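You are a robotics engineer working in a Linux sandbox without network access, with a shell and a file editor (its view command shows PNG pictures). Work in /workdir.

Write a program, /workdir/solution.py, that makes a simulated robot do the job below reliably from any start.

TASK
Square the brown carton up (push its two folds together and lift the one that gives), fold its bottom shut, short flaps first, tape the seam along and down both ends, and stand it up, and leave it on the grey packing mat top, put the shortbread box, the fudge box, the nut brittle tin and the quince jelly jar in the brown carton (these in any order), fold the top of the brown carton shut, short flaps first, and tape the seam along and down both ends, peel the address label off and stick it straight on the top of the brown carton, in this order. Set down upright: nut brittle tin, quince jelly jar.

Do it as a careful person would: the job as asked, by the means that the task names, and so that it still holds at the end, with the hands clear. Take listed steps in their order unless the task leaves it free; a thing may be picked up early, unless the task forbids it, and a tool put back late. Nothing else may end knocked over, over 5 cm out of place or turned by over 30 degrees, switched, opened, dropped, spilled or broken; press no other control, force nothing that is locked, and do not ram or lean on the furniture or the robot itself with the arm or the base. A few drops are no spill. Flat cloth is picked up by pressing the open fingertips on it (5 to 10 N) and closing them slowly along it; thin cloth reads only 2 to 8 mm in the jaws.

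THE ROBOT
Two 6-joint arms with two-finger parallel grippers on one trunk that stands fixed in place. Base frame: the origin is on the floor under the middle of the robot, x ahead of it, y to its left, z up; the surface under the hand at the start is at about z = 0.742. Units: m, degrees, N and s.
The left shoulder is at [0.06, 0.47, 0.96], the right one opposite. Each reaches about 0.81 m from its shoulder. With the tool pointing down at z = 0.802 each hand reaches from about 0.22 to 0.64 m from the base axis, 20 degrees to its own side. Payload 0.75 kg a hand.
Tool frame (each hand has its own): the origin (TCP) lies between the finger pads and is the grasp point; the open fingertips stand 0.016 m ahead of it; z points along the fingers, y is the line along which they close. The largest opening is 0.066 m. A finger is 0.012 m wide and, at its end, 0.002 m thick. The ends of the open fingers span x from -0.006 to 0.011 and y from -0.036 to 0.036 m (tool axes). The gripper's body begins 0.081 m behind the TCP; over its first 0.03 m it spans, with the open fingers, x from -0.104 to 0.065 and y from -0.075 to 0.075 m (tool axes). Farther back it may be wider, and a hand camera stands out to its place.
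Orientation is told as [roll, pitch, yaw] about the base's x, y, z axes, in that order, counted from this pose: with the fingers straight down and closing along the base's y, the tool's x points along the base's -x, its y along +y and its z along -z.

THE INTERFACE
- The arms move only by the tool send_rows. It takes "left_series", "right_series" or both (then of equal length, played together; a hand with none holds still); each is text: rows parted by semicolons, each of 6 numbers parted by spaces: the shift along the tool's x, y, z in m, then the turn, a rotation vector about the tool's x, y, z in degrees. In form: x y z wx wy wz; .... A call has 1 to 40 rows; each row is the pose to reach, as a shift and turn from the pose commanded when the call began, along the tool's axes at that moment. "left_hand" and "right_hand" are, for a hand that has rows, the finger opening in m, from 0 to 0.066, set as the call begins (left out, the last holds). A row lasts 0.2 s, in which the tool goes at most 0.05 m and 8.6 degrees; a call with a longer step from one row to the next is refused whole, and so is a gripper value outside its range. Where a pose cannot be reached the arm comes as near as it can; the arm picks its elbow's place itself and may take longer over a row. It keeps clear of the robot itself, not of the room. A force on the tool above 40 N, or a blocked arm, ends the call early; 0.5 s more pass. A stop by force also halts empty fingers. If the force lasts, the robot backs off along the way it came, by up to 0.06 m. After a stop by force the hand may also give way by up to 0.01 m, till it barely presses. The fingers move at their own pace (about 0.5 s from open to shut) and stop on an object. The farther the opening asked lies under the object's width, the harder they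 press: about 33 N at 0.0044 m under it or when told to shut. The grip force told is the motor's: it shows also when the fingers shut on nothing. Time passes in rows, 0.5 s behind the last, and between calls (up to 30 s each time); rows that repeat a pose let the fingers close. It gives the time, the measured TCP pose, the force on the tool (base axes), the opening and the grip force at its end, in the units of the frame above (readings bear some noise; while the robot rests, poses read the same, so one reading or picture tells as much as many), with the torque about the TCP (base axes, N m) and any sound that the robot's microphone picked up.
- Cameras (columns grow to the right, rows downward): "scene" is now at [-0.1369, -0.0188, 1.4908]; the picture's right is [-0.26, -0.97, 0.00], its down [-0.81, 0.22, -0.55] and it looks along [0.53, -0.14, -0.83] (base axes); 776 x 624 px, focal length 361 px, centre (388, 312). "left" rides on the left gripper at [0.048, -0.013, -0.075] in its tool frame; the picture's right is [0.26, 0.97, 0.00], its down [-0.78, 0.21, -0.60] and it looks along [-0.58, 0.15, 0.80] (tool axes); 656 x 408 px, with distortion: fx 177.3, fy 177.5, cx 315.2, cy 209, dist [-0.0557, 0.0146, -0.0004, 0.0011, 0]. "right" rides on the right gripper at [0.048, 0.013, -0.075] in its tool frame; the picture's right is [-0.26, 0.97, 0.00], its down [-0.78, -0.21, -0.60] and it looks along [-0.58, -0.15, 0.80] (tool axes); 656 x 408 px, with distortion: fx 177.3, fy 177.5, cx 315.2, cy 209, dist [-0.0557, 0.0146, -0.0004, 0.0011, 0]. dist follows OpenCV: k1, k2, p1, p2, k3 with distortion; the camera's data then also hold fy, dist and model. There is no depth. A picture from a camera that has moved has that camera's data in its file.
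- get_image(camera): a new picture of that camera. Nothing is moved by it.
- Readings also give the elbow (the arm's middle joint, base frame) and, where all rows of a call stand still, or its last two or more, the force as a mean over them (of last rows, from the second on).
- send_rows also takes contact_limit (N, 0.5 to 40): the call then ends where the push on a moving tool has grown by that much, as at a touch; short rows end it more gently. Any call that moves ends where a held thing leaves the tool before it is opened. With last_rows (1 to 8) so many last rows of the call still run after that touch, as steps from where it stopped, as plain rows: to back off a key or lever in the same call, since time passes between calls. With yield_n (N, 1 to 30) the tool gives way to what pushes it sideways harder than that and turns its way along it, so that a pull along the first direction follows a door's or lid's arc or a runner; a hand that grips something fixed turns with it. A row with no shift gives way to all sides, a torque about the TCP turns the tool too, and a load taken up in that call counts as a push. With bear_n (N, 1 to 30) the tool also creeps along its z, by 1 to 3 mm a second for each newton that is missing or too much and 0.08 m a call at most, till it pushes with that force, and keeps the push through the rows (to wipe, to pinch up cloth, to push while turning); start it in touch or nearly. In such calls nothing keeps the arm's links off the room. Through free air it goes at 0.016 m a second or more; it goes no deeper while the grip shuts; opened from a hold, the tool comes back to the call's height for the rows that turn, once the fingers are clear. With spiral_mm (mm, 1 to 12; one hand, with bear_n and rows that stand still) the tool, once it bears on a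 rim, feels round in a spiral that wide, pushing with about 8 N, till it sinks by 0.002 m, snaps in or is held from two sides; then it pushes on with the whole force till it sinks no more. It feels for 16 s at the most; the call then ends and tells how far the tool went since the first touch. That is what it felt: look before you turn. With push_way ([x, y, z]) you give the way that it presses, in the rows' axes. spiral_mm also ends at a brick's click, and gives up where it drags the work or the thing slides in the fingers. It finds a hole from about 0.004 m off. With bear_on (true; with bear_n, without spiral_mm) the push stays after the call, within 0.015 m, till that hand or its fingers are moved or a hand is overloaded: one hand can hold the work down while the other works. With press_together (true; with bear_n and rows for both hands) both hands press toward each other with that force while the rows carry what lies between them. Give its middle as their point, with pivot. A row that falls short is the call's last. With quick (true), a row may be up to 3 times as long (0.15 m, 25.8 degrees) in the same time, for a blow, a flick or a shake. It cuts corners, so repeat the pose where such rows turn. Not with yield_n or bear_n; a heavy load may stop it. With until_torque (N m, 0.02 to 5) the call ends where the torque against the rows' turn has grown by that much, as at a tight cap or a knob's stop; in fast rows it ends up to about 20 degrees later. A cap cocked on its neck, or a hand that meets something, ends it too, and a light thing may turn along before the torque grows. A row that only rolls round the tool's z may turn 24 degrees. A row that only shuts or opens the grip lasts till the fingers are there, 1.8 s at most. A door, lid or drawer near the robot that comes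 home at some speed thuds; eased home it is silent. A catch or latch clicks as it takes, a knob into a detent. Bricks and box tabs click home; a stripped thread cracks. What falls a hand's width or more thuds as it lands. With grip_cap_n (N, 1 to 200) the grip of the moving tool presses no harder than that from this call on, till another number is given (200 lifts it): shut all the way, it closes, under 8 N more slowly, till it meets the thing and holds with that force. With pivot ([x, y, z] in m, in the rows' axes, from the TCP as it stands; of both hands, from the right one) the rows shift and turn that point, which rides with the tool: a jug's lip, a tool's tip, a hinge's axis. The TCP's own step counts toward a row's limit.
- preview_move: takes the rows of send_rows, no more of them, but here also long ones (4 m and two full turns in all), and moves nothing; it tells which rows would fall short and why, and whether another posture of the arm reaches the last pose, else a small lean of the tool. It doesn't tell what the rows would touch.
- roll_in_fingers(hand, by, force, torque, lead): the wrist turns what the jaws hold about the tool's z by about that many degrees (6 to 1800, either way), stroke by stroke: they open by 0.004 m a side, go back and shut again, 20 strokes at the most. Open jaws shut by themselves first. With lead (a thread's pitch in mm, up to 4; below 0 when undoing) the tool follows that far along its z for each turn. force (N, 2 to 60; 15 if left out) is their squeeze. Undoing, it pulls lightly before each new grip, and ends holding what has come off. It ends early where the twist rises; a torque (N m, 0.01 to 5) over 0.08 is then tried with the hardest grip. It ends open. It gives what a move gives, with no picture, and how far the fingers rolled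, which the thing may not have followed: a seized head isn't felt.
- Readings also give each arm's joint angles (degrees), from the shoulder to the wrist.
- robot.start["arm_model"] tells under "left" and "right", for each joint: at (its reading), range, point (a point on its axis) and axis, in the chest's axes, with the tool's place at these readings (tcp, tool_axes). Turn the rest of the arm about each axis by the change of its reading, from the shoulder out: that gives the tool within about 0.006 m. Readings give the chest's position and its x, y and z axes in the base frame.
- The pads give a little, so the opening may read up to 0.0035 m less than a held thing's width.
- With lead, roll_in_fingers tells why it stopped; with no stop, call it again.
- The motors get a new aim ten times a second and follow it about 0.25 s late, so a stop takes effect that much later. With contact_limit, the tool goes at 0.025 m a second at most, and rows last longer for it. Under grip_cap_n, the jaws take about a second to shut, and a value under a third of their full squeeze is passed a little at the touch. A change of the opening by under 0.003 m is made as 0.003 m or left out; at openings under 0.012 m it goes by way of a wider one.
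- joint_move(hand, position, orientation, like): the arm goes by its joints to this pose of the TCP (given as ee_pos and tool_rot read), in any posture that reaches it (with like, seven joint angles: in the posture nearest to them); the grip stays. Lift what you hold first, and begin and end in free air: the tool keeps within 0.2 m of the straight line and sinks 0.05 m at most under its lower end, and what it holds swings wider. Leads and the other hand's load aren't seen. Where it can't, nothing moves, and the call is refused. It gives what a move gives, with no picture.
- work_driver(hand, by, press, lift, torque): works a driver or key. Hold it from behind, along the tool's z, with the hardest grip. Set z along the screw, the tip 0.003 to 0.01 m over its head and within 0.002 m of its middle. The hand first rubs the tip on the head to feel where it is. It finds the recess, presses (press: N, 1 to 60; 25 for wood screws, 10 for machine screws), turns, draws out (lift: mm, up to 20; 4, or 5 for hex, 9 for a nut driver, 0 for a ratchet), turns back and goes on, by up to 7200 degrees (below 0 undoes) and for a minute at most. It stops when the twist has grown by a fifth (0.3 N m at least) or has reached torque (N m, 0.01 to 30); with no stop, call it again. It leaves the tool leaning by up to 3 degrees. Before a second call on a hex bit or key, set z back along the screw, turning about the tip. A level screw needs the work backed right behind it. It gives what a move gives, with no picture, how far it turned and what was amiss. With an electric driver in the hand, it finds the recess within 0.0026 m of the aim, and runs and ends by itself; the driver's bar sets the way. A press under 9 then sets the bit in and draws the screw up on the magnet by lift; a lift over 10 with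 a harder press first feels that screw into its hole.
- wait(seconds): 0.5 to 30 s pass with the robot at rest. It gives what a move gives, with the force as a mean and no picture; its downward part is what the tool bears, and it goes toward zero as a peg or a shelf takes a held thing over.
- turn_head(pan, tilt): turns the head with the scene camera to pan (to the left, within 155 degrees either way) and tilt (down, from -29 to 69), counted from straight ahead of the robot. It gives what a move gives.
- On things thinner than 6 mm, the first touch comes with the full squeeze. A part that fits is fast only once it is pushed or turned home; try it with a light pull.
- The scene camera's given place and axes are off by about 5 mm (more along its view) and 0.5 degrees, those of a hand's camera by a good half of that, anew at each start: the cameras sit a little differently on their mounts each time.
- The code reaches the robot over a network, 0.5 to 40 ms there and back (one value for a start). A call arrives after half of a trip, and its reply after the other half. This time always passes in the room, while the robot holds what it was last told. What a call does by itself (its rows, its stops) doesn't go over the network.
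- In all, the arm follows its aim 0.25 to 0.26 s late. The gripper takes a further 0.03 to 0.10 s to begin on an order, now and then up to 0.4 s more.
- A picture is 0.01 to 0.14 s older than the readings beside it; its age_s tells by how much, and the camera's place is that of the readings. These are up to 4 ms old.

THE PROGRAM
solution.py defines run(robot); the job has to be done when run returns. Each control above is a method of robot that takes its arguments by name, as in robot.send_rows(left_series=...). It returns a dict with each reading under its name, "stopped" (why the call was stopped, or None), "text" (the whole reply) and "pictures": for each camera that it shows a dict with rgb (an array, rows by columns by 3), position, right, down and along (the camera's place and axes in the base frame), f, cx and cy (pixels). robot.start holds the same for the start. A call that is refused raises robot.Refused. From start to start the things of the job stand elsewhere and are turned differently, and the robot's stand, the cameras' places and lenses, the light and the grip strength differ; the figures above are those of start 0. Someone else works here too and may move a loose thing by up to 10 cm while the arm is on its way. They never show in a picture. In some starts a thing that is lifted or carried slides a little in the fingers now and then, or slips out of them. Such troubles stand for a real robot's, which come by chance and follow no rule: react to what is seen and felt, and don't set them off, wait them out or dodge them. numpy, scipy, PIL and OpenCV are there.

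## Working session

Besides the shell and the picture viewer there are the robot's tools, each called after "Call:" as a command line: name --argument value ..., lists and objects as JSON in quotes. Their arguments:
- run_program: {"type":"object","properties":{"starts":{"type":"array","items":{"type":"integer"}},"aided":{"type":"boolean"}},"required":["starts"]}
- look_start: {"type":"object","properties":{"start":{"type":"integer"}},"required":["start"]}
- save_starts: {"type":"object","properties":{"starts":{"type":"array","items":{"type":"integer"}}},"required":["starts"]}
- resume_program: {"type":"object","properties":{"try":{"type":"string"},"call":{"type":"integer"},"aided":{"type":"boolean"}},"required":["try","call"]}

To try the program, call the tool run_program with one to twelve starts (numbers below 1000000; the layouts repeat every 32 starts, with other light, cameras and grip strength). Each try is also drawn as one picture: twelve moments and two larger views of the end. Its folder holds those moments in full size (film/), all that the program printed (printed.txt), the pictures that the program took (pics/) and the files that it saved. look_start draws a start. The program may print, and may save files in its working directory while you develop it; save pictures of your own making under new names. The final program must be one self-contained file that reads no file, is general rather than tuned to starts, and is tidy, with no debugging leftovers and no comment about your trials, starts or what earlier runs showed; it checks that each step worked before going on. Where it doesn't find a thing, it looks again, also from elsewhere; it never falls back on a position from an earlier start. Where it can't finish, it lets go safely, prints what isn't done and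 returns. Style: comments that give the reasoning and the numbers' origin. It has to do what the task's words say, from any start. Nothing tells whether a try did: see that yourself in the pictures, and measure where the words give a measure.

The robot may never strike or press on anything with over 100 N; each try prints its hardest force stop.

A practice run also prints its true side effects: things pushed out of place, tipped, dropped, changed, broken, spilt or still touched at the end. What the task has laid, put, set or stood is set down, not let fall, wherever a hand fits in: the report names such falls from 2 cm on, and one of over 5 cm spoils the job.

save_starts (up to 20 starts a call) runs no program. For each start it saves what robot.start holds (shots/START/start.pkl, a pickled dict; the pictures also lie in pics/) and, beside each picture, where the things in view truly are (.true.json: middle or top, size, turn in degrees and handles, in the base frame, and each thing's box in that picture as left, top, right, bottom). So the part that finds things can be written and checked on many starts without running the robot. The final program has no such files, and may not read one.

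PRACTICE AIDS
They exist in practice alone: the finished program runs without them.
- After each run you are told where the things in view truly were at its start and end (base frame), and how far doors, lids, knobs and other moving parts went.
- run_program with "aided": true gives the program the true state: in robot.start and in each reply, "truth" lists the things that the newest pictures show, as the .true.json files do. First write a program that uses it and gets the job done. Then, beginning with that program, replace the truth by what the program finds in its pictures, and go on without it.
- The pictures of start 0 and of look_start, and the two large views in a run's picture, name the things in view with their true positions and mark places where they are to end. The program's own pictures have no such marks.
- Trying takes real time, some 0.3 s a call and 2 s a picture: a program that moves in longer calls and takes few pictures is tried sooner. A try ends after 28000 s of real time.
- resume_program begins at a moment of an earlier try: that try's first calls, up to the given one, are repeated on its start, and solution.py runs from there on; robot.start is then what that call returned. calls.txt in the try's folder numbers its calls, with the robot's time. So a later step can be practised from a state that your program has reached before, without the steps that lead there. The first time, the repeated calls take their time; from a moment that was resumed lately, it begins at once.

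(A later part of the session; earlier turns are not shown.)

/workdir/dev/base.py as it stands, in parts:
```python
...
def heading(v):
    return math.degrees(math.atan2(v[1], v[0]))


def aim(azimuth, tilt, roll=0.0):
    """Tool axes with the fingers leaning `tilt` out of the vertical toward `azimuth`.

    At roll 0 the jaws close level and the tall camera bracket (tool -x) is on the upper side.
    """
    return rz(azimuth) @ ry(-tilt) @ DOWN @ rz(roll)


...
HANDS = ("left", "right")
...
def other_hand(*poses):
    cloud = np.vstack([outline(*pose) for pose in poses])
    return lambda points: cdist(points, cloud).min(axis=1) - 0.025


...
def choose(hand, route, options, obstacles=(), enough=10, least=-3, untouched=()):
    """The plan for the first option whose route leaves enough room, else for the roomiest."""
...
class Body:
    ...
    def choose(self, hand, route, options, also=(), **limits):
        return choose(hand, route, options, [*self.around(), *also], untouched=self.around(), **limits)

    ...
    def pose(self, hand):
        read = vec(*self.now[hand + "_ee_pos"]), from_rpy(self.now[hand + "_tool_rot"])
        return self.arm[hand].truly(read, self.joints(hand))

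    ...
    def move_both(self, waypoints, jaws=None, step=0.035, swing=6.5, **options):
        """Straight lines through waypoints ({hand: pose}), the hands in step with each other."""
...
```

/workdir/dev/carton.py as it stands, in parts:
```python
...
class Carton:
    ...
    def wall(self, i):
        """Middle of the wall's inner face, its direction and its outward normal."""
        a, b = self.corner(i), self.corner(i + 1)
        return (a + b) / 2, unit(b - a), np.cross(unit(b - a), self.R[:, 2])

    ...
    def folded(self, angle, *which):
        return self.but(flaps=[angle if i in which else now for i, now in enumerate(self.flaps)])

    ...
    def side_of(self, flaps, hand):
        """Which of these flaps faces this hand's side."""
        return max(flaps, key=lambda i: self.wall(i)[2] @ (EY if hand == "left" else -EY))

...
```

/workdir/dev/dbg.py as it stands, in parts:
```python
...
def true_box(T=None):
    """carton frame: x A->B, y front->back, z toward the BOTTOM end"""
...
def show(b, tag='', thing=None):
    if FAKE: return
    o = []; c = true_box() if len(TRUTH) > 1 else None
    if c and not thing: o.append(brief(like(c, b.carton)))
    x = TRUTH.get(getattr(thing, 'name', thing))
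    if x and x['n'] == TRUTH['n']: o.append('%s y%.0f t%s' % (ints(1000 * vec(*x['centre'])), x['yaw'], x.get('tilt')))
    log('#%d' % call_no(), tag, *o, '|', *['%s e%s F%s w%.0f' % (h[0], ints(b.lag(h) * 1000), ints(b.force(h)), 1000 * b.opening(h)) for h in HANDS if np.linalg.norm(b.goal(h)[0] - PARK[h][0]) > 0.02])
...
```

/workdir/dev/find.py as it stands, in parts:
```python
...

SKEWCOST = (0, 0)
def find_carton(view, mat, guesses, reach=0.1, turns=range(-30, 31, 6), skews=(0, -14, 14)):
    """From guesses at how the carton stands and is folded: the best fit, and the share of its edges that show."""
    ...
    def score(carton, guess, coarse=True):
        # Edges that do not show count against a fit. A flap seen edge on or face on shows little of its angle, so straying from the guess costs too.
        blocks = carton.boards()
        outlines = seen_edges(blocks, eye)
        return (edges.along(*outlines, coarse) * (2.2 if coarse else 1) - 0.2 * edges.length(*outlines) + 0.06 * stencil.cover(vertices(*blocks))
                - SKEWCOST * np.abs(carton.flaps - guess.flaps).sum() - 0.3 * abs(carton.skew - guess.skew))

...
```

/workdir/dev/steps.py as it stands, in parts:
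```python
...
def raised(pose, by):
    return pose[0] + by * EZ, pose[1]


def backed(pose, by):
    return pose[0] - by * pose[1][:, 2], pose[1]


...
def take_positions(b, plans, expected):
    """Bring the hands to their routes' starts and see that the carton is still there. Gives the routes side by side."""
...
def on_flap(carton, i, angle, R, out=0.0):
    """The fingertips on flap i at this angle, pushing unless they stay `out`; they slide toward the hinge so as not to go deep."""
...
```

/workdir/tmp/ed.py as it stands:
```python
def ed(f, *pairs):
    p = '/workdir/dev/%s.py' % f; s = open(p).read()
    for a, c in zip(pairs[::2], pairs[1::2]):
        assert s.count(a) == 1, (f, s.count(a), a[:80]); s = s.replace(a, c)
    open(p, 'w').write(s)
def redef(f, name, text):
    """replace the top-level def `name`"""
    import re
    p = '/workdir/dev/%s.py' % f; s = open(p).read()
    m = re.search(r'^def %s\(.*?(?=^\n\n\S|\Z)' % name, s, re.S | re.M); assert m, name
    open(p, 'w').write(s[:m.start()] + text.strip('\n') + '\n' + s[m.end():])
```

```bash
cd /workdir/tmp && cat > p.py <<'EOF'
from ed import *
ed('find', 'SKEWCOST * np.abs', '0.5 * np.abs', 'SKEWCOST = (0, 0)\n', '')
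EOF
python3 p.py; cd ..; ./mk; time ./fk 0 1 10 14 3 24; sed -n '/MARK 4/,/MARK 6/p' tmp/fake/0/log.txt | grep -v "^#" | cut -c1-150 | head -30
```

```text
0: fake 0 ok: calls 467 time 795  | mv 7 carry 6 drag 1 low: lift_the_fold:1  
1: fake 1 ok: calls 488 time 832  | mv 9 carry 6 drag 1 low:  
10: fake 10 ok: calls 441 time 766  | mv 6 carry 7 drag 1 low:  
14: fake 14 ok: calls 478 time 812  | mv 8 carry 6 drag 1 low:  
3: fake 3 ok: calls 470 time 797  | mv 8 carry 6 drag 1 low:  
24: Could not open its top: there is no place from which to go on with the carton. fake 24 ok: calls 202 time 347  | mv 0 carry 3 drag 1 low: pin_the_ledge:1  
=== MARK 4 fold the bottom's short flaps call 56 t 83 real 1
PLACE room 8 nr 0 c[460 -130 867] yaw-95 zt0 sk90 f[0 0 0 0 0 0 0 0]
l fold_a_short_flap room 8 [40, 0, 180] [27 31 79 86 65 73] 
r fold_a_short_flap room 8 [40, 0, 180] [-6 11 111 79 84 58] 
=== MARK 5 shut and tape the bottom call 66 t 103 real 1
PLACE room 8 nr 2 c[450 -110 867] yaw-28 zt0 sk90 f[0 75 0 75 0 0 0 0]
r carry_the_carton room 19 [0, 0, 1, 0] [47 25 52 0 103 142] 
r crease_a_flap room 8 [28, 1] [30 37 45 15 74 -33] 
r crease_a_flap room 18 [10, -1] [54 29 55 1 86 -8] 
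PLACE room 12 nr 0 c[450 -110 867] yaw-28 zt0 sk90 f[0 104 0 104 0 0 0 0]
l fold_a_long_flap room 17 [20, 55, 180] [32 43 39 -129 -76 -69] 
r fold_a_long_flap room 20 [0, 55, 180] [20 -16 122 55 42 106] 
l hold_both_flaps room 13 [35, 50, 0] [57 26 73 9 31 -12] 
r tape_the_seam room 12 [36] [10 35 69 -59 -57 75] 
=== MARK 6 stand it on its bottom call 178 t 285 real 2
real	0m49.383s
user	1m8.297s
sys	0m0.302s
```

Call:
run_program --starts '[0,1,3,10,14,7]' --aided true

```text
start 0: the program ran to its end; ended at 392 s after 223 calls; force stops 0; side effects: none; picture: runs/072_start0/film.png
truly, at the start (base frame, m): grey packing mat top top [0.41, -0.16, 0.741], turned -90.0 degrees; shortbread box middle [0.318, 0.209, 0.76], turned 125.0 degrees; brown carton inside top [0.365, -0.085, 0.82], turned -90.0 degrees; fudge box middle [0.305, 0.105, 0.758], turned 4.0 degrees; nut brittle tin middle [0.406, 0.071, 0.772], turned 165.0 degrees; quince jelly jar middle [0.45, 0.231, 0.769], turned -153.0 degrees; address label middle [0.53, 0.15, 0.815], turned -90.0 degrees; brown carton left bottom flap middle [0.325, -0.05, 0.75], turned to 0.0 degrees (shut 90.0, open 0.0); brown carton front bottom flap middle [0.321, -0.085, 0.743], turned to 0.0 degrees (shut 90.0, open 0.0); brown carton left wall middle [0.41, -0.05, 0.75], turned to 2.0 degrees (shut 90.0, open 0.0); brown carton back bottom flap middle [0.321, -0.235, 0.752], turned to 0.0 degrees (shut 90.0, open 0.0); brown carton back wall middle [0.41, -0.235, 0.752], turned to 178.0 degrees (shut 90.0, open 0.0); brown carton left top flap middle [0.495, -0.05, 0.75], turned to 0.0 degrees (shut 90.0, open 0.0); brown carton front top flap middle [0.499, -0.085, 0.743], turned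 to 0.0 degrees (shut 90.0, open 0.0); brown carton back top flap middle [0.499, -0.235, 0.752], turned to 0.0 degrees (shut 90.0, open 0.0); label feeder middle [0.556, 0.15, 0.777], turned -90.0 degrees
truly, at the end (base frame, m): brown carton middle [0.413, -0.067, 0.892], turned -34.0 degrees; grey packing mat top top [0.41, -0.16, 0.741], turned -90.0 degrees; shortbread box middle [0.318, 0.209, 0.76], turned 125.0 degrees; brown carton inside top [0.466, -0.013, 0.938], turned -34.0 degrees; fudge box middle [0.305, 0.105, 0.758], turned 4.0 degrees; nut brittle tin middle [0.391, 0.083, 0.771], turned 161.0 degrees; quince jelly jar middle [0.45, 0.231, 0.769], turned -153.0 degrees; address label middle [0.53, 0.151, 0.815], turned -90.0 degrees; red tape gun middle [0.429, -0.463, 0.769], turned 5.0 degrees; brown carton left bottom flap middle [0.398, 0.031, 1.002], turned to 4.1 degrees (shut 90.0, open 0.0); brown carton left wall middle [0.379, 0.048, 0.921], turned to 79.3 degrees (shut 90.0, open 0.0); yellow dot key middle [0.271, -0.755, 0.749], turned 0.0 degrees; blue dot key middle [0.33, -0.755, 0.749], turned 0.0 degrees; pink dot key middle [0.375, -0.755, 0.749], turned 0.0 degrees; brown carton left top flap middle [0.363, 0.064, 0.839], turned to 0.9 degrees (shut 90.0, open 0.0); red dot key middle [0.437, -0.755, 0.749], turned 0.0 degrees
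truly, parts that move: brown carton left bottom flap turns from 90 (shut) to 0 (open) degrees: 0 at the start, -1.8 to 11.1 on the way, 4.1 at the end; brown carton front bottom flap turns from 90 (shut) to 0 (open) degrees: 0 at the start, -9.3 to 0.5 on the way, -1 at the end; brown carton left wall turns from 90 (shut) to 0 (open) degrees: 2 at the start, 2 to 134.9 on the way, 79.3 at the end; brown carton back bottom flap turns from 90 (shut) to 0 (open) degrees: 0 at the start, -11.5 to 0 on the way, -1.1 at the end; brown carton back wall turns from 90 (shut) to 0 (open) degrees: 178 at the start, 45.1 to 178 on the way, 100.7 at the end; brown carton left top flap turns from 90 (shut) to 0 (open) degrees: 0 at the start, 0 to 1.4 on the way, 0.9 at the end; brown carton front top flap turns from 90 (shut) to 0 (open) degrees: 0 at the start, -0.8 to 2.5 on the way, 1.1 at the end; brown carton back top flap turns from 90 (shut) to 0 (open) degrees: 0 at the start, 0 to 3.5 on the way, 1.3 at the end
Could not square the carton up: the right hand has no way to lift the fold.
Could not fold the bottom's short flaps: a short flap still stands open.
Could not fold the bottom's short flaps: the carton is not to be made out.
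Could not fold the bottom's short flaps: the carton is not to be made out.
Could not fold the bottom's short flaps: the carton is not to be made out.

start 1: the program ran to its end; ended at 353 s after 198 calls; force stops 0; side effects: none; picture: runs/072_start1/film.png
truly, at the start (base frame, m): grey packing mat top top [0.51, -0.21, 0.741], turned -90.0 degrees; shortbread box middle [0.509, 0.157, 0.76], turned -5.0 degrees; brown carton inside top [0.471, -0.161, 0.82], turned -96.0 degrees; fudge box middle [0.42, 0.076, 0.758], turned -5.0 degrees; nut brittle tin middle [0.52, 0.049, 0.771], turned -85.0 degrees; quince jelly jar middle [0.325, -0.032, 0.769], turned 73.0 degrees; address label middle [0.64, 0.149, 0.815], turned -93.0 degrees; brown carton back wall middle [0.5, -0.315, 0.752], turned to 178.0 degrees (shut 90.0, open 0.0); brown carton back bottom flap middle [0.411, -0.306, 0.752], turned to 0.0 degrees (shut 90.0, open 0.0); brown carton back top flap middle [0.588, -0.324, 0.752], turned to 0.0 degrees (shut 90.0, open 0.0); brown carton front bottom flap middle [0.427, -0.157, 0.743], turned to 0.0 degrees (shut 90.0, open 0.0); brown carton left wall middle [0.518, -0.131, 0.75], turned to 2.0 degrees (shut 90.0, open 0.0); brown carton left bottom flap middle [0.434, -0.122, 0.75], turned to 0.0 degrees (shut 90.0, open 0.0); brown carton left top flap middle [0.603, -0.14, 0.75], turned to 0.0 degrees (shut 90.0, open 0.0); red tape gun middle [0.567, -0.555, 0.769], turned 15.0 degrees
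truly, at the end (base frame, m): brown carton middle [0.371, -0.102, 0.865], turned -37.0 degrees; grey packing mat top top [0.51, -0.21, 0.741], turned -90.0 degrees; shortbread box middle [0.509, 0.157, 0.76], turned -5.0 degrees; brown carton inside top [0.41, -0.05, 0.926], turned -37.0 degrees; fudge box middle [0.42, 0.076, 0.758], turned -5.0 degrees; nut brittle tin middle [0.528, 0.076, 0.771], turned -84.0 degrees; quince jelly jar middle [0.372, 0.189, 0.769], turned 93.0 degrees; address label middle [0.64, 0.149, 0.815], turned -93.0 degrees; brown carton front bottom flap middle [0.358, -0.119, 0.951], turned to -1.0 degrees (shut 90.0, open 0.0); brown carton right bottom flap middle [0.514, -0.15, 0.963], turned to 5.8 degrees (shut 90.0, open 0.0); brown carton left bottom flap middle [0.339, -0.019, 0.963], turned to 2.4 degrees (shut 90.0, open 0.0); red tape gun middle [0.567, -0.555, 0.769], turned 15.0 degrees; yellow dot key middle [0.371, -0.805, 0.749], turned 0.0 degrees
truly, parts that move: brown carton back wall turns from 90 (shut) to 0 (open) degrees: 178 at the start, 45 to 178 on the way, 118.1 at the end; brown carton back bottom flap turns from 90 (shut) to 0 (open) degrees: 0 at the start, -11.8 to 0.3 on the way, -1.4 at the end; brown carton back top flap turns from 90 (shut) to 0 (open) degrees: 0 at the start, 0 to 5 on the way, 5 at the end; brown carton front bottom flap turns from 90 (shut) to 0 (open) degrees: 0 at the start, -2.6 to 0.5 on the way, -1 at the end; brown carton left wall turns from 90 (shut) to 0 (open) degrees: 2 at the start, 2 to 135 on the way, 61.9 at the end; brown carton left bottom flap turns from 90 (shut) to 0 (open) degrees: 0 at the start, 0 to 5 on the way, 2.4 at the end; brown carton left top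 flap turns from 90 (shut) to 0 (open) degrees: 0 at the start, 0 to 0 on the way, 0 at the end; brown carton right bottom flap turns from 90 (shut) to 0 (open) degrees: -0 at the start, -0 to 8.1 on the way, 5.8 at the end
Could not fold the bottom's short flaps: a short flap still stands open.
Could not fold the bottom's short flaps: the carton is not to be made out.
Could not fold the bottom's short flaps: the carton is not to be made out.
Could not fold the bottom's short flaps: the carton is not to be made out.

start 3: the program ran to its end; ended at 487 s after 291 calls; force stops 1, the hardest at 45 N; side effects: none; picture: runs/072_start3/film.png
truly, at the start (base frame, m): grey packing mat top top [0.46, -0.11, 0.741], turned -90.0 degrees; shortbread box middle [0.375, 0.25, 0.76], turned -2.0 degrees; brown carton inside top [0.415, -0.035, 0.82], turned -90.0 degrees; fudge box middle [0.316, 0.156, 0.758], turned 25.0 degrees; nut brittle tin middle [0.424, 0.127, 0.771], turned -161.0 degrees; quince jelly jar middle [0.48, 0.274, 0.769], turned -54.0 degrees; address label middle [0.58, 0.2, 0.815], turned -90.0 degrees; brown carton front bottom flap middle [0.371, -0.035, 0.743], turned to 0.0 degrees (shut 90.0, open 0.0); brown carton left bottom flap middle [0.375, 0.0, 0.75], turned to 0.0 degrees (shut 90.0, open 0.0); brown carton back bottom flap middle [0.371, -0.185, 0.752], turned to 0.0 degrees (shut 90.0, open 0.0); brown carton left wall middle [0.46, 0.0, 0.75], turned to 2.0 degrees (shut 90.0, open 0.0); brown carton back wall middle [0.46, -0.185, 0.752], turned to 178.0 degrees (shut 90.0, open 0.0); label feeder middle [0.606, 0.2, 0.777], turned -90.0 degrees; brown carton left top flap middle [0.545, 0.0,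 0.75], turned to 0.0 degrees (shut 90.0, open 0.0); brown carton front top flap middle [0.549, -0.035, 0.743], turned to 0.0 degrees (shut 90.0, open 0.0); brown carton back top flap middle [0.549, -0.185, 0.752], turned to 0.0 degrees (shut 90.0, open 0.0)
truly, at the end (base frame, m): brown carton middle [0.409, -0.201, 0.868], turned -31.0 degrees; grey packing mat top top [0.46, -0.11, 0.741], turned -90.0 degrees; shortbread box middle [0.375, 0.25, 0.76], turned -2.0 degrees; brown carton inside top [0.448, -0.134, 0.913], turned -31.0 degrees; fudge box middle [0.316, 0.156, 0.758], turned 25.0 degrees; nut brittle tin middle [0.429, 0.159, 0.771], turned -162.0 degrees; quince jelly jar middle [0.48, 0.274, 0.769], turned -54.0 degrees; address label middle [0.58, 0.2, 0.815], turned -90.0 degrees; brown carton front bottom flap middle [0.407, -0.204, 0.957], turned to -6.6 degrees (shut 90.0, open 0.0); yellow dot key middle [0.322, -0.705, 0.749], turned 0.0 degrees; blue dot key middle [0.38, -0.705, 0.749], turned 0.0 degrees; red tape gun middle [0.488, -0.424, 0.769], turned 29.0 degrees; pink dot key middle [0.425, -0.705, 0.749], turned 0.0 degrees; brown carton right bottom flap middle [0.516, -0.173, 0.905], turned to 104.4 degrees (shut 90.0, open 0.0); red dot key middle [0.487, -0.705, 0.749], turned 0.0 degrees; brown carton left bottom flap middle [0.366, -0.087, 0.951], turned to 20.5 degrees (shut 90.0, open 0.0)
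truly, parts that move: brown carton front bottom flap turns from 90 (shut) to 0 (open) degrees: 0 at the start, -18.5 to 1.2 on the way, -6.6 at the end; brown carton left bottom flap turns from 90 (shut) to 0 (open) degrees: 0 at the start, -0.1 to 46.3 on the way, 20.5 at the end; brown carton back bottom flap turns from 90 (shut) to 0 (open) degrees: 0 at the start, -28.6 to 0 on the way, -12.9 at the end; brown carton left wall turns from 90 (shut) to 0 (open) degrees: 2 at the start, 2 to 87.9 on the way, 87.3 at the end; brown carton back wall turns from 90 (shut) to 0 (open) degrees: 178 at the start, 45 to 178 on the way, 92.7 at the end; brown carton left top flap turns from 90 (shut) to 0 (open) degrees: 0 at the start, 0 to 0 on the way, 0 at the end; brown carton front top flap turns from 90 (shut) to 0 (open) degrees: 0 at the start, -0.1 to 1.2 on the way, 1.2 at the end; brown carton back top flap turns from 90 (shut) to 0 (open) degrees: 0 at the start, 0 to 6.3 on the way, 0.8 at the end
Could not fold the bottom's short flaps: a short flap still stands open.
Could not fold the bottom's short flaps: stopped in row 10 (right hand): the force on the tool passed its limit at 45 N (the readings are from after the stop); the commanded pose is now the measured one.
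Could not shut and tape the bottom: the jaws missed the short flap.
Could not shut and tape the bottom: the jaws missed the short flap.
Could not shut and tape the bottom: the jaws missed the short flap.
Could not shut and tape the bottom: the jaws missed the short flap.

start 10: the program ran to its end; ended at 169 s after 124 calls; force stops 0; side effects: none; picture: runs/072_start10/film.png
truly, at the start (base frame, m): grey packing mat top top [0.41, -0.26, 0.741], turned -90.0 degrees; shortbread box middle [0.312, 0.126, 0.76], turned 4.0 degrees; brown carton inside top [0.399, -0.2, 0.82], turned -122.0 degrees; fudge box middle [0.33, 0.014, 0.758], turned -28.0 degrees; nut brittle tin middle [0.428, 0.003, 0.771], turned 180.0 degrees; quince jelly jar middle [0.428, 0.105, 0.769], turned -176.0 degrees; address label middle [0.551, 0.042, 0.815], turned -95.0 degrees; brown carton left wall middle [0.455, -0.194, 0.75], turned to 2.0 degrees (shut 90.0, open 0.0); brown carton back wall middle [0.356, -0.351, 0.752], turned to 178.0 degrees (shut 90.0, open 0.0); brown carton front bottom flap middle [0.361, -0.177, 0.743], turned to 0.0 degrees (shut 90.0, open 0.0); brown carton left bottom flap middle [0.383, -0.149, 0.75], turned to 0.0 degrees (shut 90.0, open 0.0); brown carton front top flap middle [0.511, -0.272, 0.743], turned to 0.0 degrees (shut 90.0, open 0.0); brown carton left top flap middle [0.527, -0.24, 0.75], turned to 0.0 degrees (shut 90.0, open 0.0); brown carton back bottom flap middle [0.281, -0.303, 0.752], turned to 0.0 degrees (shut 90.0, open 0.0); brown carton back top flap middle [0.431, -0.398, 0.752], turned to 0.0 degrees (shut 90.0, open 0.0); label feeder middle [0.577, 0.04, 0.777], turned -95.0 degrees
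truly, at the end (base frame, m): brown carton middle [0.391, -0.141, 0.868], turned -95.0 degrees; grey packing mat top top [0.41, -0.26, 0.741], turned -90.0 degrees; shortbread box middle [0.312, 0.126, 0.76], turned 4.0 degrees; brown carton inside top [0.467, -0.148, 0.913], turned -95.0 degrees; fudge box middle [0.33, 0.014, 0.758], turned -28.0 degrees; nut brittle tin middle [0.428, 0.003, 0.771], turned 180.0 degrees; quince jelly jar middle [0.428, 0.105, 0.769], turned -176.0 degrees; address label middle [0.551, 0.043, 0.815], turned -95.0 degrees; brown carton right bottom flap middle [0.456, -0.268, 0.953], turned to 0.0 degrees (shut 90.0, open 0.0); brown carton right wall middle [0.456, -0.268, 0.868], turned to 82.7 degrees (shut 90.0, open 0.0); brown carton front bottom flap middle [0.391, -0.141, 0.957], turned to 0.1 degrees (shut 90.0, open 0.0); red tape gun middle [0.465, -0.598, 0.769], turned 2.0 degrees; brown carton right top flap middle [0.456, -0.269, 0.783], turned to -0.4 degrees (shut 90.0, open 0.0); brown carton back bottom flap middle [0.541, -0.173, 0.957], turned to 0.0 degrees (shut 90.0, open 0.0)
truly, parts that move: brown carton left wall turns from 90 (shut) to 0 (open) degrees: 2 at the start, 2 to 135 on the way, 82.7 at the end; brown carton back wall turns from 90 (shut) to 0 (open) degrees: 178 at the start, 45 to 178 on the way, 97.3 at the end; brown carton front bottom flap turns from 90 (shut) to 0 (open) degrees: 0 at the start, -8.5 to 0.1 on the way, 0.1 at the end; brown carton left bottom flap turns from 90 (shut) to 0 (open) degrees: 0 at the start, 0 to 11.1 on the way, 1.1 at the end; brown carton front top flap turns from 90 (shut) to 0 (open) degrees: 0 at the start, -0.6 to 3.1 on the way, 1.2 at the end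; brown carton left top flap turns from 90 (shut) to 0 (open) degrees: 0 at the start, 0 to 0 on the way, 0 at the end; brown carton back bottom flap turns from 90 (shut) to 0 (open) degrees: 0 at the start, -10.2 to 0 on the way, 0 at the end; brown carton back top flap turns from 90 (shut) to 0 (open) degrees: 0 at the start, 0 to 0.1 on the way, 0.1 at the end
Could not fold the bottom's short flaps: the left hand has no way to fold a short flap.
Could not fold the bottom's short flaps: the left hand has no way to fold a short flap.
Could not fold the bottom's short flaps: the left hand has no way to fold a short flap.
Could not fold the bottom's short flaps: the left hand has no way to fold a short flap.

start 14: the program ran to its end; ended at 413 s after 215 calls; force stops 0; side effects: none; picture: runs/072_start14/film.png
truly, at the start (base frame, m): brown carton middle [0.41, 0.015, 0.743], turned -90.0 degrees; grey packing mat top top [0.41, -0.06, 0.741], turned -90.0 degrees; shortbread box middle [0.325, 0.3, 0.76], turned -2.0 degrees; brown carton inside top [0.365, 0.015, 0.82], turned -90.0 degrees; fudge box middle [0.285, 0.201, 0.758], turned 89.0 degrees; nut brittle tin middle [0.405, 0.205, 0.771], turned -90.0 degrees; quince jelly jar middle [0.435, 0.3, 0.769], turned -90.0 degrees; address label middle [0.53, 0.25, 0.815], turned -90.0 degrees; brown carton front bottom flap middle [0.321, 0.015, 0.743], turned to 0.0 degrees (shut 90.0, open 0.0); brown carton back bottom flap middle [0.321, -0.135, 0.752], turned to 0.0 degrees (shut 90.0, open 0.0); brown carton left bottom flap middle [0.325, 0.05, 0.75], turned to 0.0 degrees (shut 90.0, open 0.0); brown carton back wall middle [0.41, -0.135, 0.752], turned to 178.0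 degrees (shut 90.0, open 0.0); brown carton left wall middle [0.41, 0.05, 0.75], turned to 2.0 degrees (shut 90.0, open 0.0); brown carton front top flap middle [0.499, 0.015, 0.743], turned to 0.0 degrees (shut 90.0, open 0.0); brown carton left top flap middle [0.495, 0.05, 0.75], turned to 0.0 degrees (shut 90.0, open 0.0); brown carton back top flap middle [0.499, -0.135, 0.752], turned to 0.0 degrees (shut 90.0, open 0.0)
truly, at the end (base frame, m): brown carton middle [0.531, -0.092, 0.868], turned 134.0 degrees; grey packing mat top top [0.41, -0.06, 0.741], turned -90.0 degrees; shortbread box middle [0.325, 0.3, 0.76], turned -2.0 degrees; brown carton inside top [0.476, -0.145, 0.913], turned 134.0 degrees; fudge box middle [0.285, 0.201, 0.758], turned 89.0 degrees; nut brittle tin middle [0.406, 0.213, 0.771], turned -89.0 degrees; quince jelly jar middle [0.435, 0.3, 0.769], turned -90.0 degrees; address label middle [0.53, 0.25, 0.815], turned -90.0 degrees; yellow dot key middle [0.271, -0.655, 0.749], turned 0.0 degrees; blue dot key middle [0.33, -0.655, 0.749], turned 0.0 degrees; pink dot key middle [0.375, -0.655, 0.749], turned 0.0 degrees; red tape gun middle [0.429, -0.363, 0.769], turned 5.0 degrees; brown carton back bottom flap middle [0.385, -0.139, 0.957], turned to -0.8 degrees (shut 90.0, open 0.0); red dot key middle [0.437, -0.655, 0.749], turned 0.0 degrees; brown carton left bottom flap middle [0.535, -0.195, 0.953], turned to 1.3 degrees (shut 90.0, open 0.0); green dot key middle [0.489, -0.655, 0.749], turned 0.0 degrees
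truly, parts that move: brown carton front bottom flap turns from 90 (shut) to 0 (open) degrees: 0 at the start, -2.9 to 0.1 on the way, -0.9 at the end; brown carton back bottom flap turns from 90 (shut) to 0 (open) degrees: 0 at the start, -11.7 to 0 on the way, -0.8 at the end; brown carton left bottom flap turns from 90 (shut) to 0 (open) degrees: 0 at the start, -4.2 to 3.6 on the way, 1.3 at the end; brown carton back wall turns from 90 (shut) to 0 (open) degrees: 178 at the start, 45.2 to 178 on the way, 117.4 at the end; brown carton left wall turns from 90 (shut) to 0 (open) degrees: 2 at the start, 2 to 134.8 on the way, 62.6 at the end; brown carton front top flap turns from 90 (shut) to 0 (open) degrees: 0 at the start, -0.4 to 1.3 on the way, -0.3 at the end; brown carton left top flap turns from 90 (shut) to 0 (open) degrees: 0 at the start, -0.5 to 0 on the way, -0.5 at the end; brown carton back top flap turns from 90 (shut) to 0 (open) degrees: 0 at the start, -0.8 to 0.1 on the way, -0.7 at the end
Could not fold the bottom's short flaps: a short flap still stands open.
Could not fold the bottom's short flaps: a short flap still stands open.
Could not fold the bottom's short flaps: a short flap still stands open.
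Could not fold the bottom's short flaps: a short flap still stands open.

start 7: the program ran to its end; ended at 486 s after 257 calls; force stops 0; side effects: none; picture: runs/072_start7/film.png
truly, at the start (base frame, m): brown carton middle [0.421, -0.17, 0.743], turned -78.0 degrees; grey packing mat top top [0.46, -0.16, 0.741], turned -90.0 degrees; shortbread box middle [0.354, 0.208, 0.76], turned 159.0 degrees; brown carton inside top [0.378, -0.179, 0.82], turned -78.0 degrees; fudge box middle [0.318, 0.104, 0.758], turned 132.0 degrees; nut brittle tin middle [0.464, 0.105, 0.771], turned -107.0 degrees; quince jelly jar middle [0.472, 0.207, 0.769], turned -131.0 degrees; address label middle [0.59, 0.17, 0.815], turned -76.0 degrees; brown carton front bottom flap middle [0.334, -0.188, 0.743], turned to 0.0 degrees (shut 90.0, open 0.0); brown carton left bottom flap middle [0.331, -0.153, 0.75], turned to 0.0 degrees (shut 90.0, open 0.0); brown carton left wall middle [0.414, -0.136, 0.75], turned to 2.0 degrees (shut 90.0, open 0.0); brown carton back bottom flap middle [0.364, -0.335, 0.752], turned to 0.0 degrees (shut 90.0, open 0.0); brown carton back wall middle [0.451, -0.317, 0.752], turned to 178.0 degrees (shut 90.0, open 0.0); brown carton left top flap middle [0.497, -0.119, 0.75], turned to 0.0 degrees (shut 90.0, open 0.0); brown carton front top flap middle [0.508, -0.153, 0.743], turned to 0.0 degrees (shut 90.0, open 0.0); brown carton back top flap middle [0.538, -0.299, 0.752], turned to 0.0 degrees (shut 90.0, open 0.0)
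truly, at the end (base frame, m): brown carton middle [0.395, -0.157, 0.868], turned -1.0 degrees; grey packing mat top top [0.46, -0.16, 0.741], turned -90.0 degrees; shortbread box middle [0.354, 0.208, 0.76], turned 159.0 degrees; brown carton inside top [0.396, -0.08, 0.913], turned -1.0 degrees; fudge box middle [0.318, 0.104, 0.758], turned 132.0 degrees; nut brittle tin middle [0.471, 0.138, 0.771], turned -110.0 degrees; quince jelly jar middle [0.472, 0.207, 0.769], turned -131.0 degrees; address label middle [0.59, 0.17, 0.815], turned -76.0 degrees; brown carton front bottom flap middle [0.395, -0.157, 0.957], turned to -0.8 degrees (shut 90.0, open 0.0); red tape gun middle [0.457, -0.501, 0.769], turned 6.0 degrees; yellow dot key middle [0.322, -0.755, 0.749], turned 0.0 degrees; brown carton left bottom flap middle [0.329, -0.093, 0.953], turned to 3.7 degrees (shut 90.0, open 0.0); blue dot key middle [0.38, -0.755, 0.749], turned 0.0 degrees; pink dot key middle [0.425, -0.755, 0.749], turned 0.0 degrees; brown carton left wall middle [0.327, -0.091, 0.868], turned to 55.4 degrees (shut 90.0, open 0.0); red dot key middle [0.487, -0.755, 0.749], turned 0.0 degrees
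truly, parts that move: brown carton front bottom flap turns from 90 (shut) to 0 (open) degrees: 0 at the start, -3.2 to 0.8 on the way, -0.8 at the end; brown carton left bottom flap turns from 90 (shut) to 0 (open) degrees: 0 at the start, 0 to 5.6 on the way, 3.7 at the end; brown carton left wall turns from 90 (shut) to 0 (open) degrees: 2 at the start, 2 to 135 on the way, 55.4 at the end; brown carton back bottom flap turns from 90 (shut) to 0 (open) degrees: 0 at the start, -10.8 to 0.1 on the way, -0.8 at the end; brown carton back wall turns from 90 (shut) to 0 (open) degrees: 178 at the start, 45 to 178 on the way, 124.6 at the end; brown carton left top flap turns from 90 (shut) to 0 (open) degrees: 0 at the start, 0 to 0 on the way, 0 at the end; brown carton front top flap turns from 90 (shut) to 0 (open) degrees: 0 at the start, -0.8 to 1.3 on the way, -0.2 at the end; brown carton back top flap turns from 90 (shut) to 0 (open) degrees: 0 at the start, -0.1 to 1.6 on the way, 0.6 at the end
Could not fold the bottom's short flaps: a short flap still stands open.
Could not fold the bottom's short flaps: a short flap still stands open.
Could not fold the bottom's short flaps: a short flap still stands open.
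Could not fold the bottom's short flaps: a short flap still stands open.
```

```bash
cd /workdir; for s in 0 1 3 14 7 10; do echo == $s; grep -E "th135|held|back|grip|over |down |beside|half|STOP|MARK [345]|short_flap" runs/072_start$s/log.txt | sed -E 's/([^0-9])0\./\1./g; s/\[ +/[/g; s/ +\]/]/g; s/ +/ /g' | cut -c1-150 | sed -n '/th135/,$p' | grep -v "held\|MARK" | head -10; done
```

```text
== 0
#130 th135 c[544 -41 803] yaw-108 zt87 sk134 f[-7 0 -6 11 3 0 0 0] | l e[-2 -6 4] F[-0 -0 15] w0 r e[6 -8 7] F[-16 -16 13] w59
#132 back c[524 -95 820] yaw-108 zt90 sk85 f[0 0 -1 1 -0 0 0 0] | l e[-2 -6 3] F[-0 1 13] w0 r e[0 2 2] F[4 1 -4] w60
#143 grip c[519 -92 824] yaw-109 zt86 sk82 f[0 0 -11 1 -0 0 0 0] | r e[2 1 4] F[-0 0 -3] w3
#144 over c[461 -123 877] yaw-94 zt177 sk99 f[0 0 -0 0 -2 0 0 1] | r e[1 -0 -2] F[-10 -5 -2] w3
#145 down c[462 -121 870] yaw-94 zt179 sk99 f[0 0 -0 0 -0 0 0 1] | r e[-0 1 3] F[10 5 4] w3
#154 grip c[465 -122 868] yaw-94 zt0 sk81 f[1 0 -0 1 1 0 0 0] | r e[-0 -1 -5] F[-1 0 1] w2
#155 over c[442 -88 883] yaw-89 zt2 sk81 f[-2 0 -0 1 1 0 0 0] | r e[-1 -1 -1] F[-4 -5 -2] w2
#156 down c[440 -88 871] yaw-89 zt2 sk81 f[-1 0 -0 1 1 0 0 0] | r e[-1 0 -1] F[-5 -7 -3] w2
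#164 grip c[441 -87 868] yaw-89 zt0 sk81 f[-0 0 -0 1 1 0 0 0] | r e[-0 0 -2] F[0 2 6] w2
#165 over c[441 -98 879] yaw-90 zt3 sk81 f[-2 0 -0 1 1 0 0 0] | r e[-1 -0 -2] F[6 9 0] w2
== 1
#125 th135 c[529 -75 799] yaw-107 zt90 sk134 f[-0 0 0 0 0 0 0 0] | l e[-1 -2 3] F[-2 4 16] w0 r e[5 -4 3] F[-4 -2 3] w60
#127 back c[512 -130 820] yaw-107 zt90 sk86 f[-0 0 0 1 0 0 0 0] | l e[-1 -2 3] F[-2 5 16] w0 r e[1 0 2] F[1 1 2] w60
#138 grip c[509 -130 824] yaw-108 zt86 sk83 f[0 0 -12 1 0 0 0 0] | r e[2 1 5] F[2 2 -3] w3
#139 over c[455 -131 875] yaw-95 zt178 sk98 f[0 0 0 0 -2 0 0 1] | r e[-0 -0 -1] F[-9 -4 -3] w3
#140 down c[456 -130 868] yaw-95 zt180 sk97 f[0 0 0 0 0 0 0 1] | r e[-0 0 2] F[10 5 3] w3
l fold_a_short_flap room 8 [40, 0, 180] [26 38 66 81 74 78] 
r fold_a_short_flap room 8 [40, 0, 180] [-5 4 120 84 77 57] 
#149 beside c[456 -130 868] yaw-95 zt0 sk82 f[0 0 0 1 0 0 0 0] | l e[-2 -2 1] F[-7 4 0] w40 r e[1 -1 1] F[-4 0 1] w40
#150 half c[442 -123 868] yaw-48 zt0 sk36 f[-3 5 -3 5 0 0 0 0] | l e[4 5 -7] F[-11 9 -2] w40 r e[6 -8 -1] F[-3 -4 1] w40
#151 over c[465 -130 873] yaw-32 zt4 sk40 f[-2 8 -4 5 0 0 5 0] | l e[17 18 -0] F[7 -6 1] w40 r e[13 7 32] F[1 2 37] w40
== 3
#103 th135 c[511 -0 798] yaw-102 zt90 sk135 f[-0 0 -0 0 0 0 0 0] | l e[-1 -1 3] F[-0 2 16] w0 r e[4 -4 2] F[-8 -8 6] w60
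#105 back c[499 -56 820] yaw-102 zt90 sk86 f[-0 0 -0 1 0 0 0 0] | l e[-1 -1 3] F[-2 4 16] w0 r e[0 1 2] F[5 2 -5] w60
#116 grip c[497 -58 824] yaw-102 zt86 sk84 f[0 0 -11 1 0 0 0 0] | r e[3 0 4] F[1 1 -5] w3
#117 over c[463 -124 880] yaw-95 zt177 sk98 f[0 0 0 0 -2 0 0 1] | r e[1 -1 -1] F[-11 -6 -4] w2
#118 down c[466 -123 869] yaw-95 zt1 sk82 f[0 0 -0 1 0 0 0 0] | r e[1 -0 0] F[11 5 2] w2
l fold_a_short_flap room 8 [40, 0, 180] [25 39 65 81 76 79] 
r fold_a_short_flap room 8 [40, 0, 180] [-4 6 118 85 76 57] 
#127 beside c[466 -123 868] yaw-95 zt0 sk82 f[0 0 -0 1 0 0 0 0] | l e[-3 -2 0] F[-7 3 0] w40 r e[0 1 1] F[-5 -1 1] w40
#128 half c[478 -131 868] yaw-57 zt0 sk36 f[-9 12 -8 13 0 0 0 0] | l e[5 6 -1] F[-11 12 2] w39 r e[11 -17 -0] F[-4 -7 3] w39
#129 over c[477 -125 875] yaw-37 zt8 sk52 f[-2 5 -2 6 0 0 0 0] | l e[18 13 28] F[3 -0 15] w41 r e[2 -12 -6] F[2 0 3] w40
== 14
#107 th135 c[498 60 799] yaw-99 zt90 sk134 f[-0 0 -0 3 0 0 0 0] | l e[0 -2 3] F[-3 4 18] w0 r e[4 -6 3] F[-13 -17 10] w60
#109 back c[490 2 820] yaw-99 zt90 sk85 f[-0 0 -0 1 0 0 0 0] | l e[0 -3 3] F[-2 5 17] w0 r e[1 -1 1] F[4 4 -5] w60
#120 grip c[487 2 826] yaw-100 zt85 sk83 f[0 0 -12 1 0 0 0 0] | r e[3 0 5] F[1 3 -3] w3
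#121 over c[460 -118 877] yaw-95 zt177 sk104 f[0 0 0 0 -2 0 0 1] | r e[0 -0 -2] F[-10 -4 -3] w2
#122 down c[462 -116 868] yaw-95 zt180 sk104 f[0 0 0 0 -0 0 0 1] | r e[-0 1 1] F[10 5 3] w2
l fold_a_short_flap room 8 [40, 0, 180] [24 43 57 79 82 82] 
r fold_a_short_flap room 8 [40, 0, 180] [-2 2 123 89 70 57] 
#131 beside c[462 -116 868] yaw-95 zt0 sk76 f[0 0 -0 1 0 0 0 0] | l e[-1 -2 1] F[-8 4 1] w40 r e[1 -1 2] F[-4 -1 1] w40
#132 half c[460 -115 868] yaw-47 zt0 sk33 f[-1 4 -1 4 0 0 0 0] | l e[0 2 -6] F[-10 8 -1] w40 r e[6 -8 -1] F[-3 -2 0] w40
#133 over c[471 -111 878] yaw-41 zt13 sk56 f[-1 3 -1 3 -0 -1 0 0] | l e[27 22 25] F[4 2 16] w41 r e[1 -10 -7] F[2 0 3] w40
== 7
#119 th135 c[523 -19 798] yaw-103 zt90 sk135 f[-0 0 0 2 0 0 0 0] | l e[-1 -2 4] F[-2 5 16] w0 r e[4 -4 2] F[-6 -4 4] w60
#121 back c[510 -75 820] yaw-103 zt90 sk86 f[-0 0 0 1 0 0 0 0] | l e[-1 -2 4] F[-2 5 16] w0 r e[2 0 2] F[4 0 -3] w60
#132 grip c[508 -76 824] yaw-104 zt86 sk84 f[0 0 -11 1 0 0 0 0] | r e[3 -0 3] F[1 1 -3] w3
#133 over c[461 -122 878] yaw-95 zt177 sk99 f[0 0 0 0 -2 0 0 1] | r e[-0 -1 -2] F[-11 -6 -3] w2
#134 down c[464 -122 868] yaw-95 zt0 sk81 f[0 0 0 1 0 0 0 0] | r e[1 -1 1] F[12 7 2] w2
l fold_a_short_flap room 8 [40, 0, 180] [25 39 64 80 76 79] 
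r fold_a_short_flap room 8 [40, 0, 180] [-4 6 118 85 76 57] 
#143 beside c[465 -122 868] yaw-95 zt0 sk81 f[0 0 0 1 0 0 0 0] | l e[-3 -3 1] F[-6 4 2] w40 r e[2 -0 1] F[-5 -1 2] w40
#144 half c[449 -116 868] yaw-43 zt0 sk35 f[-2 5 -3 5 0 0 -0 0] | l e[-3 -1 -7] F[-11 8 0] w40 r e[1 -2 -3] F[-4 -3 1] w39
#145 over c[464 -118 868] yaw-45 zt0 sk56 f[-1 5 -1 6 -1 0 2 0] | l e[18 19 11] F[2 -1 2] w40 r e[2 -11 -7] F[2 0 3] w40
== 10
#94 th135 c[550 -148 804] yaw-112 zt87 sk133 f[-8 0 -6 11 3 0 0 0] | l e[-2 -2 5] F[1 -1 14] w0 r e[7 -10 8] F[-14 -11 15] w58
#96 back c[526 -199 820] yaw-112 zt90 sk85 f[-0 0 -1 1 1 0 0 0] | l e[-2 -2 3] F[1 1 12] w0 r e[1 1 0] F[1 1 3] w60
#107 grip c[521 -198 825] yaw-113 zt86 sk83 f[0 0 -10 1 1 -0 0 0] | r e[2 -0 4] F[0 2 -3] w3
#108 over c[462 -155 879] yaw-95 zt177 sk97 f[0 -0 1 0 -2 0 0 1] | r e[-1 -0 -2] F[-11 -5 -4] w2
#109 down c[465 -156 869] yaw-95 zt0 sk83 f[0 0 -0 1 1 -0 0 0] | r e[0 -1 -0] F[11 6 2] w2
l fold_a_short_flap room -180 None None 
l fold_a_short_flap room -180 None None 
l fold_a_short_flap room -180 None None 
l fold_a_short_flap room -180 None None 
```

```bash
cd /workdir; grep "MARK" runs/072_start{1,14,3}/log.txt; cat > dev/x2.py <<'EOF'
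def plan_short_folds(b):
    carton, plans = b.carton, {}
    for hand in HANDS:
        i = carton.side_of((1, 3), hand)
        first = carton.flaps[i]

        def fold_a_short_flap(last, turned, roll):
            def at(angle, out=0.0):
                R = aim(heading(-carton.wall(i)[2]) + turned, np.interp(angle, (0, 45, 80, 120), (82, 82, 52, last)), roll)
                return on_flap(carton, i, angle, R, out)
            away = backed(at(first, 0.012), 0.04)
            return ([raised(away, 0.06), away, at(first, 0.012)] + [at(angle) for angle in np.linspace(first, 134, 11)]
                    + [at(75, 0.005), raised(backed(at(75), 0.05), 0.03)])
        others = [other_hand(*[pose[:2] for pose in plans["left"].route[-4:]])] if plans else []
        plans[hand] = b.choose(hand, fold_a_short_flap, product((30, 40), (0,), (180, 0)), [carton.folded(135, 1, 3), *others], enough=8)
    return plans
def fold_short_flaps(b):
    route = take_positions(b, plan_short_folds(b), b.carton.folded(75, 1, 3))
    b.move_both(route[1:3], {hand: 0.04 for hand in HANDS}); show(b, 'beside')
    for k in range(3, 12):
        b.move_both(route[k:k + 1], step=0.008); show(b, 'a%.0f t%.0f' % ((k - 3) * 13.4, math.degrees(math.acos(-b.pose('left')[1][2, 2]))))
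        if abs(true_box().skew - 90) > 35: break
    raise SystemExit
EOF
./mk 99 x2
```

```text
runs/072_start1/log.txt:=== MARK 1 make room call 66 t 84 real 200
runs/072_start1/log.txt:=== MARK 2 square the carton up call 84 t 106 real 255
runs/072_start1/log.txt:=== MARK 3 stand it bottom up call 134 t 178 real 429
runs/072_start1/log.txt:=== MARK 4 fold the bottom's short flaps call 145 t 199 real 483
runs/072_start14/log.txt:=== MARK 1 make room call 57 t 73 real 181
runs/072_start14/log.txt:=== MARK 2 square the carton up call 58 t 74 real 182
runs/072_start14/log.txt:=== MARK 3 stand it bottom up call 116 t 163 real 402
runs/072_start14/log.txt:=== MARK 4 fold the bottom's short flaps call 127 t 184 real 453
runs/072_start3/log.txt:=== MARK 1 make room call 57 t 80 real 183
runs/072_start3/log.txt:=== MARK 2 square the carton up call 58 t 80 real 184
runs/072_start3/log.txt:=== MARK 3 stand it bottom up call 112 t 164 real 383
runs/072_start3/log.txt:=== MARK 4 fold the bottom's short flaps call 123 t 186 real 433
runs/072_start3/log.txt:=== MARK 5 shut and tape the bottom call 166 t 279 real 663
```

Call:
resume_program --try "072_start3" --call 123 --aided true

```text
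start 3: the program ran to its end; ended at 202 s after 13 calls; force stops 0; side effects: parcel left bottom is still touched; parcel right bottom is still touched; parcel back bottom is still touched; picture: runs/073_start3/film.png
truly, at the start (base frame, m): grey packing mat top top [0.46, -0.11, 0.741], turned -90.0 degrees; shortbread box middle [0.375, 0.25, 0.76], turned -2.0 degrees; brown carton inside top [0.415, -0.035, 0.82], turned -90.0 degrees; fudge box middle [0.316, 0.156, 0.758], turned 25.0 degrees; nut brittle tin middle [0.424, 0.127, 0.771], turned -161.0 degrees; quince jelly jar middle [0.48, 0.274, 0.769], turned -54.0 degrees; address label middle [0.58, 0.2, 0.815], turned -90.0 degrees; brown carton front bottom flap middle [0.371, -0.035, 0.743], turned to 0.0 degrees (shut 90.0, open 0.0); brown carton left bottom flap middle [0.375, 0.0, 0.75], turned to 0.0 degrees (shut 90.0, open 0.0); brown carton back bottom flap middle [0.371, -0.185, 0.752], turned to 0.0 degrees (shut 90.0, open 0.0); brown carton left wall middle [0.46, 0.0, 0.75], turned to 2.0 degrees (shut 90.0, open 0.0); brown carton back wall middle [0.46, -0.185, 0.752], turned to 178.0 degrees (shut 90.0, open 0.0); label feeder middle [0.606, 0.2, 0.777], turned -90.0 degrees; brown carton left top flap middle [0.545, 0.0, 0.75], turned to 0.0 degrees (shut 90.0, open 0.0); brown carton front top flap middle [0.549, -0.035, 0.743], turned to 0.0 degrees (shut 90.0, open 0.0); brown carton back top flap middle [0.549, -0.185, 0.752], turned to 0.0 degrees (shut 90.0, open 0.0)
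truly, at the end (base frame, m): brown carton middle [0.392, -0.11, 0.868], turned -95.0 degrees; grey packing mat top top [0.46, -0.11, 0.741], turned -90.0 degrees; shortbread box middle [0.375, 0.25, 0.76], turned -2.0 degrees; brown carton inside top [0.469, -0.117, 0.913], turned -95.0 degrees; fudge box middle [0.316, 0.156, 0.758], turned 25.0 degrees; nut brittle tin middle [0.429, 0.159, 0.771], turned -162.0 degrees; quince jelly jar middle [0.48, 0.274, 0.769], turned -54.0 degrees; address label middle [0.58, 0.2, 0.815], turned -90.0 degrees; brown carton left bottom flap middle [0.474, -0.044, 0.9], turned to 112.9 degrees (shut 90.0, open 0.0); brown carton right bottom flap middle [0.463, -0.197, 0.899], turned to 114.3 degrees (shut 90.0, open 0.0); brown carton right wall middle [0.458, -0.232, 0.868], turned to 87.4 degrees (shut 90.0, open 0.0); brown carton left wall middle [0.479, -0.009, 0.868], turned to 87.4 degrees (shut 90.0, open 0.0); brown carton back wall middle [0.545, -0.131, 0.868], turned to 92.6 degrees (shut 90.0, open 0.0); brown carton back bottom flap middle [0.546, -0.131, 0.957], turned to -1.3 degrees (shut 90.0, open 0.0); brown carton front bottom flap middle [0.392, -0.11, 0.957], turned to -1.4 degrees (shut 90.0, open 0.0); brown carton right top flap middle [0.458, -0.231, 0.783], turned to -0.0 degrees (shut 90.0, open 0.0)
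truly, parts that move: brown carton front bottom flap turns from 90 (shut) to 0 (open) degrees: 0 at the start, -3.9 to 0.2 on the way, -1.4 at the end; brown carton left bottom flap turns from 90 (shut) to 0 (open) degrees: 0 at the start, 0 to 112.9 on the way, 112.9 at the end; brown carton back bottom flap turns from 90 (shut) to 0 (open) degrees: 0 at the start, -11 to 0 on the way, -1.3 at the end; brown carton left wall turns from 90 (shut) to 0 (open) degrees: 2 at the start, 2 to 135 on the way, 87.4 at the end; brown carton back wall turns from 90 (shut) to 0 (open) degrees: 178 at the start, 45 to 178 on the way, 92.6 at the end; brown carton left top flap turns from 90 (shut) to 0 (open) degrees: 0 at the start, 0 to 0 on the way, 0 at the end; brown carton front top flap turns from 90 (shut) to 0 (open) degrees: 0 at the start, 0 to 2.6 on the way, 1.4 at the end; brown carton back top flap turns from 90 (shut) to 0 (open) degrees: 0 at the start, 0 to 0 on the way, 0 at the end
```

```bash
cd /workdir; ./lg 3 resumed 30 170
```

```text
== runs/073_start3
resumed /workdir/runs/072_start3/mark_4.pkl .06
PLACE room 9 nr 0 c[468 -122 867] yaw-95 zt0 sk82 f[2 0 0 1 0 0 0 0]
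l fold_a_short_flap room 9 [40, 0, 180] [25 40 67 85 77 75] 
r fold_a_short_flap room 9 [40, 0, 180] [-5 8 120 89 79 53] 
#126 SEE c[468 -122 867] yaw-95 zt0 sk82 f[2 0 0 1 0 0 0 0] shown .27 err[4 -2 -1 -0 -0] f[2 0 0 -0]
#127 beside c[466 -123 868] yaw-95 zt0 sk82 f[0 0 -0 1 0 0 0 0] | l e[-3 -1 1] F[-7 4 1] w40 r e[0 1 1] F[-4 -0 1] w40
#128 a0 t82 c[466 -123 868] yaw-95 zt0 sk82 f[0 0 -0 1 0 0 0 0] | l e[-1 0 0] F[-6 5 1] w40 r e[1 -1 1] F[-5 -1 0] w40
#129 a13 t82 c[467 -124 868] yaw-95 zt0 sk82 f[0 8 -0 8 0 0 0 0] | l e[2 3 1] F[-7 8 2] w40 r e[2 -4 1] F[-4 -3 2] w40
#130 a27 t83 c[470 -124 868] yaw-95 zt0 sk82 f[0 19 -0 19 0 0 0 0] | l e[6 5 3] F[-7 9 4] w40 r e[4 -6 2] F[-6 -5 4] w40
#131 a40 t82 c[471 -124 868] yaw-95 zt0 sk82 f[-2 34 -2 32 0 0 0 0] | l e[7 5 4] F[-6 8 6] w40 r e[5 -6 4] F[-6 -6 6] w40
#132 a54 t74 c[471 -125 868] yaw-95 zt0 sk82 f[-4 46 -5 41 0 0 0 0] | l e[7 7 7] F[1 5 3] w40 r e[4 -6 6] F[-3 -5 3] w40
#133 a67 t63 c[471 -123 868] yaw-95 zt0 sk85 f[-4 59 -4 58 0 0 0 0] | l e[9 5 6] F[-5 7 7] w40 r e[3 -3 7] F[-2 -4 4] w40
#134 a80 t52 c[470 -120 868] yaw-95 zt0 sk87 f[-2 72 -2 73 0 0 0 0] | l e[9 5 4] F[-6 6 6] w40 r e[0 0 9] F[-3 -3 5] w40
#135 a94 t46 c[468 -120 868] yaw-96 zt0 sk87 f[-1 98 -1 98 0 0 0 0] | l e[1 2 -5] F[-9 5 3] w40 r e[-0 -1 -1] F[-4 -1 3] w40
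#136 a107 t42 c[469 -120 868] yaw-95 zt0 sk87 f[-1 114 -1 113 0 0 0 0] | l e[5 5 -5] F[-8 6 3] w40 r e[-0 -1 -1] F[-5 -0 3] w40
```

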